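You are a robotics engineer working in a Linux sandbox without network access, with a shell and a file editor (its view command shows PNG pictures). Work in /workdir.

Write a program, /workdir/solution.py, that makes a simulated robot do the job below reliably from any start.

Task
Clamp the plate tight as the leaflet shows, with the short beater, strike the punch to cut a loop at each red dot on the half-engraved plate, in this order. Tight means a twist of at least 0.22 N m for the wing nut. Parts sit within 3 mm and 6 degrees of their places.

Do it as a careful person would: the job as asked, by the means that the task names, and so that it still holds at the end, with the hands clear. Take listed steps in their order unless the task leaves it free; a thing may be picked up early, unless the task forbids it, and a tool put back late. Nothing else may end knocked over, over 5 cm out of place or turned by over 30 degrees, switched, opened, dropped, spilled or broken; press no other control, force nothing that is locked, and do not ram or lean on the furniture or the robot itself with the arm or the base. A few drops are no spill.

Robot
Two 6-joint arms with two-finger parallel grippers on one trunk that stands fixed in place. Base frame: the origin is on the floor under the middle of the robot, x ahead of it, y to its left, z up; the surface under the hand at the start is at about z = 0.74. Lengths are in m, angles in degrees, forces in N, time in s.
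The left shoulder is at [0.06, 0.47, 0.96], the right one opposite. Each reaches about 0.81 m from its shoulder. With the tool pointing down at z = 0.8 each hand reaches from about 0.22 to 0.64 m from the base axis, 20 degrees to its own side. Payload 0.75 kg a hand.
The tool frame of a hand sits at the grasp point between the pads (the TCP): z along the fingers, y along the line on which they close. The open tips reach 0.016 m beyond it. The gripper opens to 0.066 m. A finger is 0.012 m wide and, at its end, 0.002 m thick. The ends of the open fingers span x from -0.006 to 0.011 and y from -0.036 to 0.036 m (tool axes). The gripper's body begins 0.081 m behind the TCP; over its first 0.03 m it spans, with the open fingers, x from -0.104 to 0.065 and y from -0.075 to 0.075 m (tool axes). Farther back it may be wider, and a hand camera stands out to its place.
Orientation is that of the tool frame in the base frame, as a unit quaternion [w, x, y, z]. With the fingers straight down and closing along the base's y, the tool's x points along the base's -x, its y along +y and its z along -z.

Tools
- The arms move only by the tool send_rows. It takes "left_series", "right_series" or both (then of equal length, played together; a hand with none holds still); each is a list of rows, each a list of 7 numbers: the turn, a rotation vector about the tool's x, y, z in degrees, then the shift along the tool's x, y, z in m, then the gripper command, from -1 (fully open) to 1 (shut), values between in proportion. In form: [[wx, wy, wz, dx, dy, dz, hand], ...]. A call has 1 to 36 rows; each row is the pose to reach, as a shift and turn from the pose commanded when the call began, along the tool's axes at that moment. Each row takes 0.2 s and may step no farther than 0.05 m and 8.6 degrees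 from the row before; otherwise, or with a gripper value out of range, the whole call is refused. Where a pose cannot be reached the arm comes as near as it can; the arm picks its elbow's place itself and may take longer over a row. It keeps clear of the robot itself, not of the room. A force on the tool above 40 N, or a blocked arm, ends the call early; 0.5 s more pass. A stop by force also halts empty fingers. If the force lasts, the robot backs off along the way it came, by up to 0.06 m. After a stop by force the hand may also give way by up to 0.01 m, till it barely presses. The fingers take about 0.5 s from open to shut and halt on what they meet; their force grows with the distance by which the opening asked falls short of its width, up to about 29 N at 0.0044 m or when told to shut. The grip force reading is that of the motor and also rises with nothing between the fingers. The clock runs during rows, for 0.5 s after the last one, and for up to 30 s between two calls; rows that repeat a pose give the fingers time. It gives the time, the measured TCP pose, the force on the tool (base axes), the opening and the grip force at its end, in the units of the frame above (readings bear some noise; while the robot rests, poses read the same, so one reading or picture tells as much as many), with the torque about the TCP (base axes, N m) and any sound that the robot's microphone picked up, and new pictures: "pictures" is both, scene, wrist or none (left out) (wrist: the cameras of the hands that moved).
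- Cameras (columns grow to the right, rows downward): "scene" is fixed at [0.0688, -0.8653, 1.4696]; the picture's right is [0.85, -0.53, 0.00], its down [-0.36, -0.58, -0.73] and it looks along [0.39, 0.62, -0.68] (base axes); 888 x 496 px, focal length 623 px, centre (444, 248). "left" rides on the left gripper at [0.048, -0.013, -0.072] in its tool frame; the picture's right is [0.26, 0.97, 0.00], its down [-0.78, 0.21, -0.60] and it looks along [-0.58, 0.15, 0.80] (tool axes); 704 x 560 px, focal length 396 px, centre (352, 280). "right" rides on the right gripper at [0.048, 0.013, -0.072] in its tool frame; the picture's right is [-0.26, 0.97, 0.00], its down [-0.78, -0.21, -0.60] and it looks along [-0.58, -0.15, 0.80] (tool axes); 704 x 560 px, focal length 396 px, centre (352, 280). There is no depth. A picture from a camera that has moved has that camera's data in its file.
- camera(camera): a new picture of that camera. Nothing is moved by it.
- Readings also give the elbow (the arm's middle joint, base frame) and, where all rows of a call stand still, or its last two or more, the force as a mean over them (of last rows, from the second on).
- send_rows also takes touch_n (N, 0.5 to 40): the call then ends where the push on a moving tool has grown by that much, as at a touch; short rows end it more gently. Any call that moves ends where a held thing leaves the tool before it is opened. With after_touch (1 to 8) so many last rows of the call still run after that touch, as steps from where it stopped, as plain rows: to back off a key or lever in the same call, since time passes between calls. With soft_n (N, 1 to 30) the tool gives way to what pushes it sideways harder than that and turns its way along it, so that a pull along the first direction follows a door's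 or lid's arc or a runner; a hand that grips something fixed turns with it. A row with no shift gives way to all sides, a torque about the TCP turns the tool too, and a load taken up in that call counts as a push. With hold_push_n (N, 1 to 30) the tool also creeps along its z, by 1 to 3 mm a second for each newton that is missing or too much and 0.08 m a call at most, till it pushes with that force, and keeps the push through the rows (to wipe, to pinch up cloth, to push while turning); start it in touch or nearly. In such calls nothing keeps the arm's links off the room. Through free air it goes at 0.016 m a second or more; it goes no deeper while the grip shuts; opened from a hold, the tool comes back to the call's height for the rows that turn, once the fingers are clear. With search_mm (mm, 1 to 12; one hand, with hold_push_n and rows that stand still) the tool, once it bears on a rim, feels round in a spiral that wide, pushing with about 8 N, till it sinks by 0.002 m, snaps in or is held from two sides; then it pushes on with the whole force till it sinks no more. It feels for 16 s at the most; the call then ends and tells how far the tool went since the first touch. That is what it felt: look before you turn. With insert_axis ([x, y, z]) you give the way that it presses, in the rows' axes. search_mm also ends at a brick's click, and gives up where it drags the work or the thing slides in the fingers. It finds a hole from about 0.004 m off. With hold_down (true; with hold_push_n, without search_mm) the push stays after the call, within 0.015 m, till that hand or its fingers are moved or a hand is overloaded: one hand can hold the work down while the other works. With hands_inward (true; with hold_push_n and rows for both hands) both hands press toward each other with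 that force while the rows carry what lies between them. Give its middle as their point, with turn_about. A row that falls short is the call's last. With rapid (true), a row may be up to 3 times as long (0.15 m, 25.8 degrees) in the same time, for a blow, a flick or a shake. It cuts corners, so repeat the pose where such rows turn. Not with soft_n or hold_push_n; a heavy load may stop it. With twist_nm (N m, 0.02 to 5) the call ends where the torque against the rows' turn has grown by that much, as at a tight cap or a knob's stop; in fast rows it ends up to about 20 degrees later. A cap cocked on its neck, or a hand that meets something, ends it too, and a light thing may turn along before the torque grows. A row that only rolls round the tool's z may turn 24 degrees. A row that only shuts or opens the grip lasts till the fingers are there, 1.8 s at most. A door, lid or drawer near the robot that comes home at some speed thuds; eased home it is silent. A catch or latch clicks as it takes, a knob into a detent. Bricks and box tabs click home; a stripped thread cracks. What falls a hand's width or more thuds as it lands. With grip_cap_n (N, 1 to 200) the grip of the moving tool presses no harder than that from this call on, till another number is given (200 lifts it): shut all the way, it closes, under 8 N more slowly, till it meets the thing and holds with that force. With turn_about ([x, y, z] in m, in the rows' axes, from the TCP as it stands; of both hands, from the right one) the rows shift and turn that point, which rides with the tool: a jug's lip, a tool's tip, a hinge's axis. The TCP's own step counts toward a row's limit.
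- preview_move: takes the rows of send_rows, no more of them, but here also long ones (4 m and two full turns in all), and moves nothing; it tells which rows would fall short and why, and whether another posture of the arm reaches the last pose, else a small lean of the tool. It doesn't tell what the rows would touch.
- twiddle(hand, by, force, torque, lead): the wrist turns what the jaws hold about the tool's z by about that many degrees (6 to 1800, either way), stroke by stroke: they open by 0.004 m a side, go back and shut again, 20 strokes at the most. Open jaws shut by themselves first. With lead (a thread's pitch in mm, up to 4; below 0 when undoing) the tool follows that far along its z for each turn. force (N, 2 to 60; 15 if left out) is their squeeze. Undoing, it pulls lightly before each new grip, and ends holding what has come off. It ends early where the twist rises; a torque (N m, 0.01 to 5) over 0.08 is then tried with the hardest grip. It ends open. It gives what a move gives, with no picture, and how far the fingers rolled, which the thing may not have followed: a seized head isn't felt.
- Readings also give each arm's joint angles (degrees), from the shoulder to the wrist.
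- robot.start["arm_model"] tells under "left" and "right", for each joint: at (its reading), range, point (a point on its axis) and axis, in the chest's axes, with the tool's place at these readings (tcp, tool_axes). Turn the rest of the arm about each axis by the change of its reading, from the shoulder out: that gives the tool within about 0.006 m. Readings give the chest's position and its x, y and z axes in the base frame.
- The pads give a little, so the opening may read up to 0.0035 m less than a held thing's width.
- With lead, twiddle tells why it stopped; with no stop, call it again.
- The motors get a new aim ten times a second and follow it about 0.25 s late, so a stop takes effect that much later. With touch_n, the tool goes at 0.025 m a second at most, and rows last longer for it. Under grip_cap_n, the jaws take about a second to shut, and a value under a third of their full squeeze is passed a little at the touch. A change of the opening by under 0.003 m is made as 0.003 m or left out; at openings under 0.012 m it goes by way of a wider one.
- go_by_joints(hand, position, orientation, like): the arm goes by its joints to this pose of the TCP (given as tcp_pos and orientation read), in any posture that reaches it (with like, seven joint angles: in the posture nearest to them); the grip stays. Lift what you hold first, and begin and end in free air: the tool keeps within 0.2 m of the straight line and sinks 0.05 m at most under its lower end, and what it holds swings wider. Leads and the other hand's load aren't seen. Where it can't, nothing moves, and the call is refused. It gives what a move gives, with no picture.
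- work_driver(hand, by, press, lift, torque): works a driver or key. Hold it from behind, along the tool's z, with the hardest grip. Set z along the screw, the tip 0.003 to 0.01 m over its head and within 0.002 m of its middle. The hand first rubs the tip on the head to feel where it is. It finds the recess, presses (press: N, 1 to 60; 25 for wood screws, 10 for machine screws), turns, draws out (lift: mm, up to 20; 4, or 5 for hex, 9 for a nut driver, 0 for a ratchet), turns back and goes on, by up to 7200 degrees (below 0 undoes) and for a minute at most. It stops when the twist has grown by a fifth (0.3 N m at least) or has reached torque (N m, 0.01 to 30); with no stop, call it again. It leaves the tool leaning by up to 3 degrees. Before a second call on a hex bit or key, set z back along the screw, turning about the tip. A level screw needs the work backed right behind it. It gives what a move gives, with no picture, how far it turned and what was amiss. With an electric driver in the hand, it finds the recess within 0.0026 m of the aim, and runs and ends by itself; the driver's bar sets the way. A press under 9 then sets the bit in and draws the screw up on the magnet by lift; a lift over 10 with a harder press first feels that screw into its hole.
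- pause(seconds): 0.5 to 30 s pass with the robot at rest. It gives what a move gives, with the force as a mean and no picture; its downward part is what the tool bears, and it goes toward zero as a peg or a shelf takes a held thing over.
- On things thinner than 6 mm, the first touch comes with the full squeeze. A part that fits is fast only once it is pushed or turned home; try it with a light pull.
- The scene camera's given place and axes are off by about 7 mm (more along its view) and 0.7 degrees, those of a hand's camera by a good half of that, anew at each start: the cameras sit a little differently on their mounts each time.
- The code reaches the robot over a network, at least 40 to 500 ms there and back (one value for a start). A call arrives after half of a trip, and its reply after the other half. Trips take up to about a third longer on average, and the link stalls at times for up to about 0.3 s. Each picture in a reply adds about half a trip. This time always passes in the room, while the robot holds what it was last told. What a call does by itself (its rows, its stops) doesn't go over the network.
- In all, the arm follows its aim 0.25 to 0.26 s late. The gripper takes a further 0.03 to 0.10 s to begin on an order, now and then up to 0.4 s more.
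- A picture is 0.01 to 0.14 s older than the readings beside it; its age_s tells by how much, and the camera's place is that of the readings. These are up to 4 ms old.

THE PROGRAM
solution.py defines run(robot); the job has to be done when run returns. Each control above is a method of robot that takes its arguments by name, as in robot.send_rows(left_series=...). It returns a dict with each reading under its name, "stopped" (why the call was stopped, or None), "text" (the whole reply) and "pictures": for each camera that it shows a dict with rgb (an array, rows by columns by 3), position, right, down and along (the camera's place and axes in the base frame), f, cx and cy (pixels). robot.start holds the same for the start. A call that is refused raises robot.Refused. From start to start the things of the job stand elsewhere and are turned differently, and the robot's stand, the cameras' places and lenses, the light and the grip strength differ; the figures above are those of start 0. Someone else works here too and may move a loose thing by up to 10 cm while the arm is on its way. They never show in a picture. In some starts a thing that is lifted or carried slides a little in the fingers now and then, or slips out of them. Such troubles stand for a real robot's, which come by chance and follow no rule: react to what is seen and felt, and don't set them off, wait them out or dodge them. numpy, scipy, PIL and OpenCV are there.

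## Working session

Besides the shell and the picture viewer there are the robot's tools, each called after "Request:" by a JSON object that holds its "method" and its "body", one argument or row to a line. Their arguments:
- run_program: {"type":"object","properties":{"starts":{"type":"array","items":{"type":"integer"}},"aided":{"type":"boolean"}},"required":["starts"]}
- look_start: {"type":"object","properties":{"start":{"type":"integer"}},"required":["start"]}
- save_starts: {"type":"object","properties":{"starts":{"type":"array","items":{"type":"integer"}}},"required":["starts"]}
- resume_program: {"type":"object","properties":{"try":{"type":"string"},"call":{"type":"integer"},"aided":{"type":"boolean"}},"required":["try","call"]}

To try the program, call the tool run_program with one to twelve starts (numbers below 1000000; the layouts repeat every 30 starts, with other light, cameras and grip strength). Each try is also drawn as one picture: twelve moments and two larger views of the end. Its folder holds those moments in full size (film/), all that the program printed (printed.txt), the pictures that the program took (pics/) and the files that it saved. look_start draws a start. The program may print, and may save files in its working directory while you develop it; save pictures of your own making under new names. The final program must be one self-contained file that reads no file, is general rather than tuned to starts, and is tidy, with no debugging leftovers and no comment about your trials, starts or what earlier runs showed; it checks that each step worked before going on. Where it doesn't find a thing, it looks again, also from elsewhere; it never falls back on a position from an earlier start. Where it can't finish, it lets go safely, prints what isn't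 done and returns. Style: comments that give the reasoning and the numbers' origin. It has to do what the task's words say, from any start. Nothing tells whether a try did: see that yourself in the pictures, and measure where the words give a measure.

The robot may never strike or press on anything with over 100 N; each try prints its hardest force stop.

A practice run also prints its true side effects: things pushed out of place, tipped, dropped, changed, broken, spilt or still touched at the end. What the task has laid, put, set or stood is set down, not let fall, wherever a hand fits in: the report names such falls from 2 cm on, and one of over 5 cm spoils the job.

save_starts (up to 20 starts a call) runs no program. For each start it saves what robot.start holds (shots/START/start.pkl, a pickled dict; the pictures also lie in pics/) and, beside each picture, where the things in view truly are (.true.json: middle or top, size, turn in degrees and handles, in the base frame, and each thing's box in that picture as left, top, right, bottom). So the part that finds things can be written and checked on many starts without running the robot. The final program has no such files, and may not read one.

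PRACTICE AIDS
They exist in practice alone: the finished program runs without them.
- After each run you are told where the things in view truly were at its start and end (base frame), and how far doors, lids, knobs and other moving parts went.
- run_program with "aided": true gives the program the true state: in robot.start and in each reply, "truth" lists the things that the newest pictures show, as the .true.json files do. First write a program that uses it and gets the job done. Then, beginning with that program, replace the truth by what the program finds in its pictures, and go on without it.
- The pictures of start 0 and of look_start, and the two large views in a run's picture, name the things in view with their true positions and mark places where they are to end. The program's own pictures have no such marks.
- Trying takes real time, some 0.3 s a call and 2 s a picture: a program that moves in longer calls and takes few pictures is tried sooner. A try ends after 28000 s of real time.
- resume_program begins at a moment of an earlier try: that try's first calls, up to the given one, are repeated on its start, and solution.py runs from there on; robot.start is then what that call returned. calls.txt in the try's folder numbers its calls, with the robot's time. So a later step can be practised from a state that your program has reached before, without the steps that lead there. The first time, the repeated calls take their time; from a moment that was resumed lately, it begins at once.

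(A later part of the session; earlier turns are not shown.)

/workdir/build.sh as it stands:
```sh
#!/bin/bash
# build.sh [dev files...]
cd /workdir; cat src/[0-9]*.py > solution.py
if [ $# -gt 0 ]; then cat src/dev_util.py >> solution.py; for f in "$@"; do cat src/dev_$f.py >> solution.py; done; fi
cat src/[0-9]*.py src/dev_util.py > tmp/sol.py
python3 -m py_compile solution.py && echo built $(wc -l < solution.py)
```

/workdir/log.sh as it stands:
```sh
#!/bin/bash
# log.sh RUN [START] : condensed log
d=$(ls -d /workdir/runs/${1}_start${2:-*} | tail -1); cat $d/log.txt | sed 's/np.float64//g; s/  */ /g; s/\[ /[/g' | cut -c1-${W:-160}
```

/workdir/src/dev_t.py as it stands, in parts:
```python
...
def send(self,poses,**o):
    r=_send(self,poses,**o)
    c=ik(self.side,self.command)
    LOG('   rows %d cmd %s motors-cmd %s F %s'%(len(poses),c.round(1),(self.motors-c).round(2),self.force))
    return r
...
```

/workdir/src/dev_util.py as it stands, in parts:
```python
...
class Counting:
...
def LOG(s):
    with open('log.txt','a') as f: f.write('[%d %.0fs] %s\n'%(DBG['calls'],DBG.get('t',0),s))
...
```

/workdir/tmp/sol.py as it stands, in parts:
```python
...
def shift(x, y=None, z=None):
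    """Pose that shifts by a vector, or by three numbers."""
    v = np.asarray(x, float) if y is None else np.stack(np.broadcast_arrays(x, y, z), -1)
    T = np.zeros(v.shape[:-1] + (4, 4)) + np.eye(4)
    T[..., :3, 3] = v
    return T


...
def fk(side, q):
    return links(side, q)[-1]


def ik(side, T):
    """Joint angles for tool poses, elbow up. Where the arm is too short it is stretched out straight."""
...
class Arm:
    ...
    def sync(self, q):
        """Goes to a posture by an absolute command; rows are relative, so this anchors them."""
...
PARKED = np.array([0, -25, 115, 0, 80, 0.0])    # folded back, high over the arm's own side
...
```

```bash
cd /workdir; W=190 ./log.sh 055 | sed 's/ M \[.*miss/ miss/; s/ dq.*//' | grep -v "turn d" | head -100
```

```text
[582 1109s] winding left 0.85 44
[585 1124s] glance nut m0.91/109 [0.07 0.89 1.23] wings 0 -68 #80
[586 1128s] rows 14 cmd [-31.3 53.8 47.7 -33.2 42.7 58.7] motors-cmd [-0.1 0.39 1. -0.06 -0.04 0.3 ] F [-13.3 8. 0.6]
[587 1129s] rows 1 cmd [-31.3 53.8 47.7 -33.2 42.7 58.7] motors-cmd [-0.09 0.38 0.99 -0.03 -0.05 0.3 ] F [-12.6 6.5 0.6]
[587 1129s] glance nut m0.78/95 [-0.19 0.23 1.18] wings -68 -68 #81
[588 1130s] rows 2 cmd [-31.3 53.8 50.4 -33.2 40.1 58.7] motors-cmd [0.04 0.52 -0.34 -0.16 0.73 0.31] F [3.1 -1.9 3.3]
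[589 1132s] rows 4 cmd [-31.3 53.8 50.4 -35.6 41.2 61. ] motors-cmd [0.04 0.68 0.54 -0.31 -0.37 0.36] F [4.9 -2.4 0.8]
[589 1132s] line_up 1 2.076
[590 1133s] rows 2 cmd [-31.3 54.4 50.4 -35.6 41.2 61. ] motors-cmd [0.06 0.13 0.75 -0.12 -0.16 0.27] F [-3.1 1.3 1.4]
[591 1134s] rows 2 cmd [-31.3 54.6 50.4 -35.6 41.2 61. ] motors-cmd [0.05 0.36 0.72 0.07 -0.17 0.26] F [-8.6 5.4 2.5]
[592 1136s] rows 3 cmd [-31.3 54.6 50.4 -35.6 41.2 61. ] motors-cmd [0.14 0.38 0.58 0.33 -0.16 -0.84] F [-9.3 6.3 1.1]
[592 1136s] grip d14 -30 lag 0.1 w 4.1 Mz 0.11 M6 -0.18 miss [-1.8 2.8 -2.1]
[593 1137s] rows 4 cmd [-28.8 62.4 34.5 -38.5 55.3 73.9] motors-cmd [0.12 0.73 0.13 0.57 1.34 -1.64] F [-28.4 18.6 5.5]
[594 1138s] rows 3 cmd [-28.8 62.4 34.5 -38.5 55.3 73.9] motors-cmd [0.11 1. 0. 0.29 0.41 -0.11] F [-4.6 4.6 1.9]
[594 1138s] stroke 14 [0.04] [-2.]
[595 1143s] rows 20 cmd [-46.6 64. 28.9 37.3 58.4 -66.8] motors-cmd [0.13 0.22 1.47 -0.27 -0.4 0.31] F [-11. 13.4 0.6]
[596 1144s] rows 1 cmd [-46.6 64. 28.9 37.3 58.4 -66.8] motors-cmd [0.13 0.22 1.46 -0.26 -0.4 0.21] F [-6.7 8.3 0.4]
[596 1144s] glance nut m0.80/150 [0.74 -0.13 0.91] wings -83 -83 #82
[597 1145s] rows 2 cmd [-46.6 64.3 28.9 37.3 58.4 -66.8] motors-cmd [0.12 -0.02 1.48 -0.14 -0.43 0.05] F [-8.6 8.9 1.2]
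[598 1147s] rows 3 cmd [-46.6 64.3 28.9 38.2 57.2 -68.1] motors-cmd [0.12 0.29 1.96 -0.13 -0.41 -0.26] F [-10.3 11.9 -0.9]
[598 1147s] line_up 1 0.6805
[599 1148s] rows 2 cmd [-46.6 64.6 28.9 38.2 57.2 -68.1] motors-cmd [0.12 0.01 1.87 -0.08 -0.35 -0.4 ] F [0.9 -0.5 0.5]
[600 1149s] rows 2 cmd [-46.6 64.8 28.9 38.2 57.2 -68.1] motors-cmd [0.13 -0.21 2.81 0.34 -1.14 -1.18] F [3.4 -2.9 1.6]
[601 1150s] rows 3 cmd [-46.6 65.5 28.9 38.2 57.2 -68.1] motors-cmd [0.11 -0.07 1.95 -0.07 -0.57 -0.35] F [-12.5 14.3 1.3]
[602 1151s] rows 3 cmd [-46.6 65.5 28.9 38.2 57.2 -68.1] motors-cmd [0.04 0.08 1.85 0.44 -0.47 -0.78] F [-6.9 6.2 4.8]
[602 1151s] grip d5 45 lag 0.4 w 40.6 Mz -0.01 M6 -0.11 miss [0.7 0.3 2.6]
[603 1153s] rows 6 cmd [-42.4 52.4 51.5 29.4 34.6 -44.5] motors-cmd [-0.17 2.78 -0.1 0.2 0.4 -1.32] F [8.2 -10.2 -0.8]
[604 1155s] rows 8 cmd [-37.7 49.9 56.5 0. 26. 2.5] motors-cmd [-0.24 2.87 -0.11 0.07 0.13 -1.27] F [10.5 -9.2 -1.7]
[605 1158s] rows 9 cmd [-32.9 55.5 49.8 -29.5 35.8 50. ] motors-cmd [-0.2 0.08 1.17 -0.53 -0.29 -0.4 ] F [-13.5 7.4 2.9]
[606 1160s] rows 6 cmd [-29.2 65.4 30. -37.7 56.3 72.5] motors-cmd [-0.24 0.81 -0.15 0.22 0.58 -1.04] F [-18.6 9.3 3.4]
[607 1161s] rows 3 cmd [-29.2 65.4 30. -37.7 56.3 72.5] motors-cmd [-0.22 0.89 -0.23 0.22 0.2 -0.28] F [4.8 -2.5 1.1]
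[607 1161s] stroke 105 [0.14 0.04 0.15 0.18] [2. 1. -0. -1.]
[608 1166s] rows 21 cmd [-47. 61.7 32.6 37.7 57.4 -67.7] motors-cmd [0.16 0.05 1.69 -0.42 -0.51 0.02] F [-12.5 14.4 1.4]
[609 1166s] rows 1 cmd [-47. 61.7 32.6 37.7 57.4 -67.7] motors-cmd [0.16 0.07 1.61 -0.44 -0.47 -0.01] F [-11.2 14. 0.7]
[609 1166s] glance nut m0.71/94 [-0.73 -0.64 1.42] wings 7 10 #83
[610 1168s] rows 3 cmd [-47.5 64.2 28.7 37.7 59.6 -71. ] motors-cmd [0.1 -0.68 2.99 0.16 -1.11 -0.74] F [-4.8 5.8 1.9]
[611 1169s] rows 3 cmd [-47.5 64.2 28.7 39.6 58.7 -71. ] motors-cmd [0.1 0.13 1.26 -0.39 -0.08 -0.22] F [-12.4 15.1 -0.4]
[611 1169s] line_up 1 2.272
[612 1171s] rows 2 cmd [-47.5 64.5 28.7 39.6 58.7 -71. ] motors-cmd [0.03 0.44 0.94 -0.19 0.04 -0.17] F [-12.3 12.7 0.8]
[613 1172s] rows 3 cmd [-47.5 65.4 28.7 39.6 58.7 -71. ] motors-cmd [0.03 -0.28 1.53 0.03 -0.77 -0.56] F [2. -3.9 2.8]
[614 1174s] rows 3 cmd [-47.5 65.4 28.7 39.6 58.7 -71. ] motors-cmd [0.36 0.19 1.24 -0.06 0.23 0.35] F [-7.5 7.3 4.6]
[614 1174s] grip d14 48 lag -0.3 w 1.9 Mz 0.11 M6 0.09 miss [3.9 2.4 0.7]
[615 1175s] rows 6 cmd [-43.3 51. 53.1 32.2 36. -49.6] motors-cmd [0.12 3.08 -0.39 0.23 -0.13 -0.22] F [19.2 -15.9 -3.8]
[616 1178s] rows 9 cmd [-38.3 47.9 59.4 3.9 25.3 -3.2] motors-cmd [-0.21 3.04 -0.26 0.61 -0.52 -0.76] F [23.2 -18.7 -6.8]
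[617 1180s] rows 9 cmd [-33.2 53.1 53.6 -28.5 33.7 47.6] motors-cmd [-0.3 0.09 0.88 -0.56 -0.54 0.63] F [-5.8 0.5 1. ]
[618 1182s] rows 6 cmd [-29. 62.1 35.6 -38.3 54.1 73.2] motors-cmd [-0.46 -0.15 1.41 -0.31 -0.62 0.4 ] F [-13.3 5.9 2.5]
[619 1183s] rows 2 cmd [-28.8 62.9 34. -38.4 55.4 73.9] motors-cmd [-0.36 0.18 0.79 -0.47 -0.13 0.48] F [-15. 6.8 3.2]
[620 1185s] rows 3 cmd [-28.8 62.9 34. -38.4 55.4 73.9] motors-cmd [0.03 0.58 0.65 -0.42 -0.11 0.58] F [-9.7 4. 2.1]
[620 1185s] stroke 195 [0.12 0.01 0.14 0.15 0.16] [1. 1. 1. 0. 0.]
[621 1189s] rows 20 cmd [-46.5 63.8 29.8 37.1 57.4 -66. ] motors-cmd [0.23 0.37 1.37 -0.35 -0.66 0.21] F [-12.9 14.4 0.3]
[622 1190s] rows 1 cmd [-46.5 63.8 29.8 37.1 57.4 -66. ] motors-cmd [0.23 0.4 1.29 -0.37 -0.62 0.18] F [-12.6 13.4 0.3]
[622 1190s] glance nut m0.79/154 [0.35 0.12 1.23] wings -84 -73 #84
[623 1195s] rows 19 cmd [-30.5 56. 44.1 -35. 46.7 63.5] motors-cmd [-0.08 0.32 1.17 -0.16 -0.08 0.43] F [-15.1 8.3 -0.4]
[624 1196s] rows 2 cmd [-30.5 53. 46.6 -35. 46.7 63.5] motors-cmd [-0. 3.2 -0.14 -0.16 0.3 0.43] F [16. -8.9 -4.1]
[625 1197s] rows 4 cmd [-30.5 53. 46.6 -36.9 45.2 65.8] motors-cmd [0.03 2.76 0.67 -0.12 -0.04 0.27] F [-1.7 0.1 -3. ]
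[626 1199s] rows 4 cmd [-30.5 53. 46.6 -37.6 44.3 66.5] motors-cmd [0.03 2.72 0.44 0.26 0.21 0. ] F [1.4 -1.5 -3. ]
[626 1199s] line_up 2 0.6207
[627 1200s] rows 2 cmd [-30.5 55.9 46.6 -37.6 44.3 66.5] motors-cmd [0.14 0.36 0.46 -0.21 0.19 0.68] F [-3.3 0.9 2. ]
[628 1201s] rows 3 cmd [-30.5 56.7 46.6 -37.6 44.3 66.5] motors-cmd [0.12 0.22 0.52 0.17 0.16 0.19] F [-3. 2.8 2.2]
[629 1203s] rows 3 cmd [-30.5 56.7 46.6 -37.6 44.3 66.5] motors-cmd [0.21 0.37 0.45 -0.02 0.64 -0.21] F [-8.4 8.1 8.8]
[629 1203s] grip d14 -35 lag -0.2 w 4.1 Mz 0.01 M6 -0.15 miss [-1. 1.6 -0.8]
[630 1204s] rows 3 cmd [-28.8 63. 33.8 -38.4 55.2 73.8] motors-cmd [-0.05 -0.77 2.55 -0.07 -0.24 -0.55] F [-23.5 15.4 5.2]
[631 1205s] rows 3 cmd [-28.8 63. 33.8 -38.4 55.2 73.8] motors-cmd [-0.02 -0.01 1.83 -0.02 -0.22 0.62] F [-14.9 8. 1. ]
[631 1205s] stroke 194 [0.15] [-1.]
[632 1210s] rows 20 cmd [-46.7 65. 27.5 37.1 58.7 -66.5] motors-cmd [0.13 -0.03 1.76 -0.19 -0.23 -0.07] F [-11.8 15.4 1. ]
[633 1211s] rows 1 cmd [-46.7 65. 27.5 37.1 58.7 -66.5] motors-cmd [0.13 0. 1.67 -0.18 -0.18 -0.09] F [-12.5 13.8 1.5]
[633 1211s] glance nut m0.78/152 [0.55 0.42 0.96] wings -82 -80 #85
[634 1212s] rows 2 cmd [-46.7 67.1 24.4 37.1 58.7 -68.9] motors-cmd [0.09 -1.31 4.32 0.4 -1.5 -0.84] F [-12.3 13.5 1.6]
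[635 1214s] rows 3 cmd [-46.7 67.1 24.4 37.9 58.1 -68.9] motors-cmd [0.12 0.18 1.5 -0.24 -0.28 -0.32] F [-11.1 14.5 0.6]
[636 1215s] rows 3 cmd [-46.7 67.1 24.4 36.9 60. -68.2] motors-cmd [0.05 0.21 2.12 -0.03 -1.07 -0.61] F [1.1 -1.4 0.6]
[636 1215s] line_up 2 2.157
[637 1216s] rows 2 cmd [-46.7 67.6 24.4 36.9 60. -68.2] motors-cmd [0.03 -0.14 2.09 -0.05 -0.76 -0.46] F [-10.6 11.6 0.9]
[638 1217s] rows 2 cmd [-46.7 67.9 24.4 36.9 60. -68.2] motors-cmd [0.02 -0.22 2. -0.01 -0.75 -0.6 ] F [-3.8 3.2 2.1]
[639 1218s] rows 3 cmd [-46.7 67.9 24.4 36.9 60. -68.2] motors-cmd [-0.03 0.65 0.6 0.47 0.29 -0.35] F [3.2 -4.8 7. ]
[639 1218s] grip d5 48 lag 0.1 w 40.3 Mz 0.11 M6 -0.01 miss [0.6 -0. 0. ]
[640 1220s] rows 6 cmd [-42.9 53.1 50.3 31.1 36.2 -47.8] motors-cmd [-0.17 2.84 0.31 0.41 -0.14 -1.79] F [11.5 -11.8 -1.7]
[641 1222s] rows 9 cmd [-38.1 50. 56.4 3. 26. -1.9] motors-cmd [-0.13 2.94 0.1 -0.78 -0. 0.07] F [15.6 -12.9 -4.9]
[642 1225s] rows 9 cmd [-33.2 55.6 50.4 -28.1 34.6 47.3] motors-cmd [-0.27 0.16 0.84 -0.18 -0.36 0.73] F [-13.8 7.6 4.1]
[643 1227s] rows 6 cmd [-29.3 65.2 31.1 -37.6 55.3 72.1] motors-cmd [-0.38 0.37 0.63 0.05 -0.44 -0.42] F [-12.6 4.1 0.7]
[644 1228s] rows 2 cmd [-29.2 65.9 29.8 -37.7 56.4 72.5] motors-cmd [-0.41 0.18 1.03 0.07 -0.75 -0.34] F [-14.3 4.5 1.4]
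[645 1229s] rows 3 cmd [-29.2 65.9 29.8 -37.7 56.4 72.5] motors-cmd [-0.13 0.87 0.25 0.11 0.38 -0.14] F [-16.1 8.5 2. ]
[645 1229s] stroke 285 [0.16 0.07 0.12 0.18 0.17] [-1. -1. -2. -3. -4.]
[646 1234s] rows 21 cmd [-47. 62.2 32.2 37.6 57.5 -67.4] motors-cmd [-0.04 0.41 1.06 -0.12 -0.26 0.14] F [-13.3 14.3 0. ]
[647 1235s] rows 1 cmd [-47. 62.2 32.2 37.6 57.5 -67.4] motors-cmd [-0.06 0.45 0.99 -0.07 -0.23 0.13] F [-12.1 14. 1.2]
[647 1235s] glance nut m0.69/94 [-1.16 -0.68 1.35] wings 7 8 #86
[648 1236s] rows 2 cmd [-47. 59.3 34.1 37.6 57.5 -69.7] motors-cmd [-0.04 3.4 -0.28 -0.37 0.1 0.58] F [13.7 -14.1 -1.3]
[649 1237s] rows 3 cmd [-47. 59.3 34.1 38.3 56.8 -69.7] motors-cmd [-0.05 2.84 0.83 -0.31 -0.2 -0.23] F [3.8 -3.3 -2.6]
[650 1239s] rows 3 cmd [-47. 59.3 34.1 38.9 56. -69.7] motors-cmd [-0.06 2.7 1.19 0.15 -0.72 -0.62] F [10.7 -11.9 -2.4]
[650 1239s] line_up 2 0.517
[651 1240s] rows 2 cmd [-47. 62.3 34.1 38.9 56. -69.7] motors-cmd [-0.06 0.04 1.5 0.21 -0.31 -0.43] F [-11. 12.5 0.8]
[652 1241s] rows 2 cmd [-47. 62.7 34.1 38.9 56. -69.7] motors-cmd [-0.08 -0. 1.51 0.25 -0.2 -0.52] F [-10.2 11.9 0.4]
[653 1242s] rows 3 cmd [-47. 62.7 34.1 38.9 56. -69.7] motors-cmd [-0.12 0.02 1.52 0.36 -0.22 -0.13] F [-2.8 1.5 4.9]
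[653 1242s] grip d14 46 lag -0.6 w 4.1 Mz 0.03 M6 0.09 miss [-0.6 1.6 0.3]
[654 1244s] rows 5 cmd [-42.9 50.2 54.2 30.5 34.6 -46.1] motors-cmd [-0.19 3.12 -0.35 -0.27 0.9 0.61] F [5.9 -7.5 -0.1]
[655 1246s] rows 9 cmd [-37.8 47.6 59.4 0.2 25.5 2.3] motors-cmd [-0.1 2.88 0.24 -0.34 0.18 0.4 ] F [9. -7.4 -4.4]
[656 1249s] rows 9 cmd [-32.7 53.5 52.6 -30.1 35.5 50.8] motors-cmd [-0.06 -0. 1.03 -0.12 0.18 -0.18] F [-18.9 11.9 4.5]
[657 1250s] rows 6 cmd [-28.9 62.9 34. -38.3 55.7 73.8] motors-cmd [-0.13 -0.59 2.39 -0.32 -0.83 0.17] F [-16.1 9. 2.8]
[658 1252s] rows 3 cmd [-28.9 62.9 34. -38.3 55.7 73.8] motors-cmd [-0.09 0.18 1.27 -0.12 -0.16 0.35] F [2.3 -1.7 1.6]
[658 1252s] stroke 375 [0.18 0.03 0.17 0.15] [0. 0. -0. -0.]
```

```bash
cd /workdir; cp src/dev_t.py tmp/dev_wind.py; cat > src/dev_u.py <<'E'

def run(robot):
    robot=Counting(robot)
    a=Arm(robot,'left'); b=Arm(robot,'right'); b.sync(PARKED)
    base=np.array([-20,50,40,37,58,-66.])
    def show(tag):
        c=ik(a.side,a.command); LOG('%s cmd %s motors-cmd %s F %s'%(tag,c.round(1),(a.motors-c).round(2),a.force))
    for q3 in (30,26,22,18,14):
        a.sync(base); show('sync')
        for k,q in enumerate([base+[0,(40-q3)/2,q3-40,0,(40-q3)/2,0]]*3+[base]):
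            a.send([fk('left',q)]*2); show('to %d'%q[2])
    LOG(a.reply['text']); LOG(str([k for k in a.reply]))
    a.sync(base); T=shift(.03,-.02,0)@a.command
    a.send([T]*2); show('beyond'); LOG(a.reply['text'])
    a.send([fk('left',base)]*2); show('back')
E
./build.sh u
```

```text
built 2594
```

Request:
{"method": "run_program", "body": {
  "starts": [1],
  "aided": true
}}

```text
start 1: the program ran to its end; ended at 37 s after 29 calls; force stops 0; side effects: none; picture: runs/056_start1/film.png
truly, at the start (base frame, m): round anvil middle [0.417, 0.453, 0.749], turned -31.0 degrees; leather ring middle [0.619, 0.245, 0.749], turned -95.0 degrees; half-engraved plate middle [0.355, 0.283, 0.754], turned -86.0 degrees; heel post middle [0.444, -0.333, 0.76], turned -159.0 degrees; clamp strap middle [0.611, -0.185, 0.746], turned 166.0 degrees; heel post middle [0.489, -0.391, 0.76], turned -163.0 degrees; clamp strap middle [0.596, -0.394, 0.746], turned 93.0 degrees; heel post middle [0.45, -0.209, 0.76], turned 127.0 degrees; clamp strap middle [0.377, -0.21, 0.746], turned 131.0 degrees; wing nut middle [0.305, -0.162, 0.747], turned 159.0 degrees; wing nut middle [0.539, -0.281, 0.747], turned -21.0 degrees; wing nut middle [0.303, -0.249, 0.747], turned -102.0 degrees; short beater middle [0.439, -0.469, 0.762], turned 7.0 degrees
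truly, at the end (base frame, m): round anvil middle [0.417, 0.453, 0.749], turned -31.0 degrees; leather ring middle [0.619, 0.245, 0.749], turned -95.0 degrees; half-engraved plate middle [0.355, 0.283, 0.754], turned -86.0 degrees; heel post middle [0.444, -0.333, 0.76], turned -159.0 degrees; clamp strap middle [0.611, -0.185, 0.746], turned 166.0 degrees; heel post middle [0.489, -0.391, 0.76], turned -163.0 degrees; clamp strap middle [0.596, -0.394, 0.746], turned 93.0 degrees; heel post middle [0.45, -0.209, 0.76], turned 127.0 degrees; clamp strap middle [0.377, -0.21, 0.746], turned 131.0 degrees; wing nut middle [0.305, -0.162, 0.747], turned 159.0 degrees; wing nut middle [0.539, -0.281, 0.747], turned -21.0 degrees; wing nut middle [0.303, -0.249, 0.747], turned -102.0 degrees; short beater middle [0.439, -0.469, 0.762], turned 7.0 degrees; teal punch middle [0.649, 0.387, 0.806], turned -91.0 degrees; punch stand middle [0.65, 0.39, 0.761], turned -91.0 degrees; leaflet middle [0.81, -0.075, 0.873], turned -88.0 degrees
```

```bash
cd /workdir; W=330 ./log.sh 056 | grep -v "^left\|^right\|^chest"
```

```text
[2 3s] sync cmd [-20. 50. 40. 37. 58. -66.] motors-cmd [-0.12 0.41 0.77 -0.69 0.58 0.41] F [-16.2 5.9 -2.4]
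[3 4s] to 30 cmd [-20. 55. 30. 37. 63. -66.] motors-cmd [-0.11 -0.09 1.82 -0.39 -0.56 -0.11] F [-18.3 6.1 -2. ]
[4 6s] to 30 cmd [-20. 55. 30. 37. 63. -66.] motors-cmd [-0.11 -0.03 1.68 -0.36 -0.51 -0.1 ] F [-16.6 6.2 -1.8]
[5 7s] to 30 cmd [-20. 55. 30. 37. 63. -66.] motors-cmd [-0.09 -0.03 1.66 -0.37 -0.51 -0.13] F [-15. 4.9 -1.9]
[6 8s] to 40 cmd [-20. 50. 40. 37. 58. -66.] motors-cmd [-0.08 3.14 0.22 -0.23 0.16 -0.34] F [16.8 -5.8 -0.2]
[7 9s] sync cmd [-20. 50. 40. 37. 58. -66.] motors-cmd [-0.1 3.1 0.25 -0.16 0.15 -0.3 ] F [13.1 -4.4 -1.1]
[8 11s] to 26 cmd [-20. 57. 26. 37. 65. -66.] motors-cmd [-0.07 0.18 1.6 -0.29 -0.48 0.05] F [-17.1 6.8 -2.1]
[9 12s] to 26 cmd [-20. 57. 26. 37. 65. -66.] motors-cmd [-0.07 0.23 1.49 -0.27 -0.47 0. ] F [-5.3 1.7 1.3]
[10 14s] to 26 cmd [-20. 57. 26. 37. 65. -66.] motors-cmd [-0.07 0.26 1.49 -0.25 -0.45 -0.03] F [-2.9 0.4 2. ]
[11 15s] to 40 cmd [-20. 50. 40. 37. 58. -66.] motors-cmd [-0.06 3.51 -0.36 -0.01 0.54 -0.29] F [18.6 -6.7 -0.4]
[12 16s] sync cmd [-20. 50. 40. 37. 58. -66.] motors-cmd [-0.07 3.28 0.01 -0.08 0.42 -0.21] F [0.9 -0.8 -4.7]
[13 17s] to 22 cmd [-20. 59. 22. 37. 67. -66.] motors-cmd [-0.08 -0.06 1.78 -0.11 -0.59 -0.4 ] F [-15.7 6.5 -1.9]
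[14 18s] to 22 cmd [-20. 59. 22. 37. 67. -66.] motors-cmd [-0.08 -0.02 1.69 -0.1 -0.58 -0.43] F [-14.6 6.4 -1.8]
[15 20s] to 22 cmd [-20. 59. 22. 37. 67. -66.] motors-cmd [-0.08 -0.04 1.69 -0.1 -0.58 -0.42] F [-13.6 5.3 -0.5]
[16 21s] to 40 cmd [-20. 50. 40. 37. 58. -66.] motors-cmd [-0.06 3.58 -0.79 -0.3 0.51 0.29] F [20.2 -7.6 -0.1]
[17 22s] sync cmd [-20. 50. 40. 37. 58. -66.] motors-cmd [-0.07 3.09 0.28 -0.16 -0.01 -0.04] F [20.3 -8.1 0.4]
[18 23s] to 18 cmd [-20. 61. 18. 37. 69. -66.] motors-cmd [-0.07 -1.31 4.36 0.19 -1.43 -1.03] F [-15.2 6.8 -2.1]
[19 24s] to 18 cmd [-20. 61. 18. 37. 69. -66.] motors-cmd [-0.07 -1.24 4.17 0.23 -1.41 -1.03] F [-13.7 4.9 -1.5]
[20 26s] to 18 cmd [-20. 61. 18. 37. 69. -66.] motors-cmd [-0.07 -1.23 4.11 0.22 -1.34 -1.02] F [-11.9 4.5 -1.3]
[21 27s] to 40 cmd [-20. 50. 40. 37. 58. -66.] motors-cmd [-0.03 3.01 0.52 -0.13 0.1 -0.43] F [19.6 -7.6 -0.3]
[22 28s] sync cmd [-20. 50. 40. 37. 58. -66.] motors-cmd [-0.04 2.81 0.82 -0.11 0.02 -0.22] F [-4.7 1.1 -4.8]
[23 30s] to 14 cmd [-20. 63. 14. 37. 71. -66.] motors-cmd [-0.05 -0.21 2.11 -0.29 -0.46 -0.32] F [-8.4 4. -0.3]
[24 31s] to 14 cmd [-20. 63. 14. 37. 71. -66.] motors-cmd [-0.05 0.03 1.66 -0.28 -0.27 -0.33] F [-7.7 3.5 0.1]
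[25 32s] to 14 cmd [-20. 63. 14. 37. 71. -66.] motors-cmd [-0.05 0.06 1.59 -0.28 -0.26 -0.32] F [-5.3 2.6 1.2]
[26 33s] to 40 cmd [-20. 50. 40. 37. 58. -66.] motors-cmd [-0.03 3.47 -0.6 -0.44 0.45 0.05] F [19.4 -8.2 -0.4]
[26 33s] time_s: 33.2
[26 33s] ['stopped', 'text', 'time_s', 'left_tcp_pos', 'left_orientation', 'left_ft_force', 'left_ft_torque', 'left_gripper_width', 'left_grasp_force', 'left_joint angles', 'left_elbow', 'right_tcp_pos', 'right_orientation', 'right_ft_force', 'right_ft_torque', 'right_gripper_width', 'right_grasp_force', 'right_joint angles', 'r
[28 35s] beyond cmd [-20.8 65.1 11.2 33.5 69.7 -57.9] motors-cmd [0.58 -2.55 6.29 -0.01 -2.27 -1.18] F [-9.9 5.4 -1.4]
[28 35s] time_s: 35.4
[29 37s] back cmd [-20. 50. 40. 37. 58. -66.] motors-cmd [0.21 -2.04 9.61 1.11 -3.56 -2.73] F [18.4 -7. -0.2]
```

```bash
cd /workdir; wc -l src/*; cat build.sh; cat log.sh
```

```text
   199 src/10_kin.py
   189 src/20_shapes.py
   222 src/30_vision.py
   204 src/40_arm.py
   120 src/50_calib.py
   197 src/55_search.py
   240 src/60_plan.py
    48 src/65_places.py
   197 src/70_shop.py
   243 src/75_handle.py
   110 src/78_build.py
   150 src/80_screw.py
   309 src/85_strike.py
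    40 src/90_run.py
     5 src/dev_a.py
     5 src/dev_b.py
    19 src/dev_c.py
    24 src/dev_close.py
    16 src/dev_d.py
    25 src/dev_e.py
    13 src/dev_f.py
    20 src/dev_g.py
    17 src/dev_h.py
    15 src/dev_r.py
    33 src/dev_survey.py
    94 src/dev_t.py
    15 src/dev_u.py
   111 src/dev_util.py
  2880 total
#!/bin/bash
# build.sh [dev files...]
cd /workdir; cat src/[0-9]*.py > solution.py
if [ $# -gt 0 ]; then cat src/dev_util.py >> solution.py; for f in "$@"; do cat src/dev_$f.py >> solution.py; done; fi
cat src/[0-9]*.py src/dev_util.py > tmp/sol.py
python3 -m py_compile solution.py && echo built $(wc -l < solution.py)
#!/bin/bash
# log.sh RUN [START] : condensed log
d=$(ls -d /workdir/runs/${1}_start${2:-*} | tail -1); cat $d/log.txt | sed 's/np.float64//g; s/  */ /g; s/\[ /[/g' | cut -c1-${W:-160}
```

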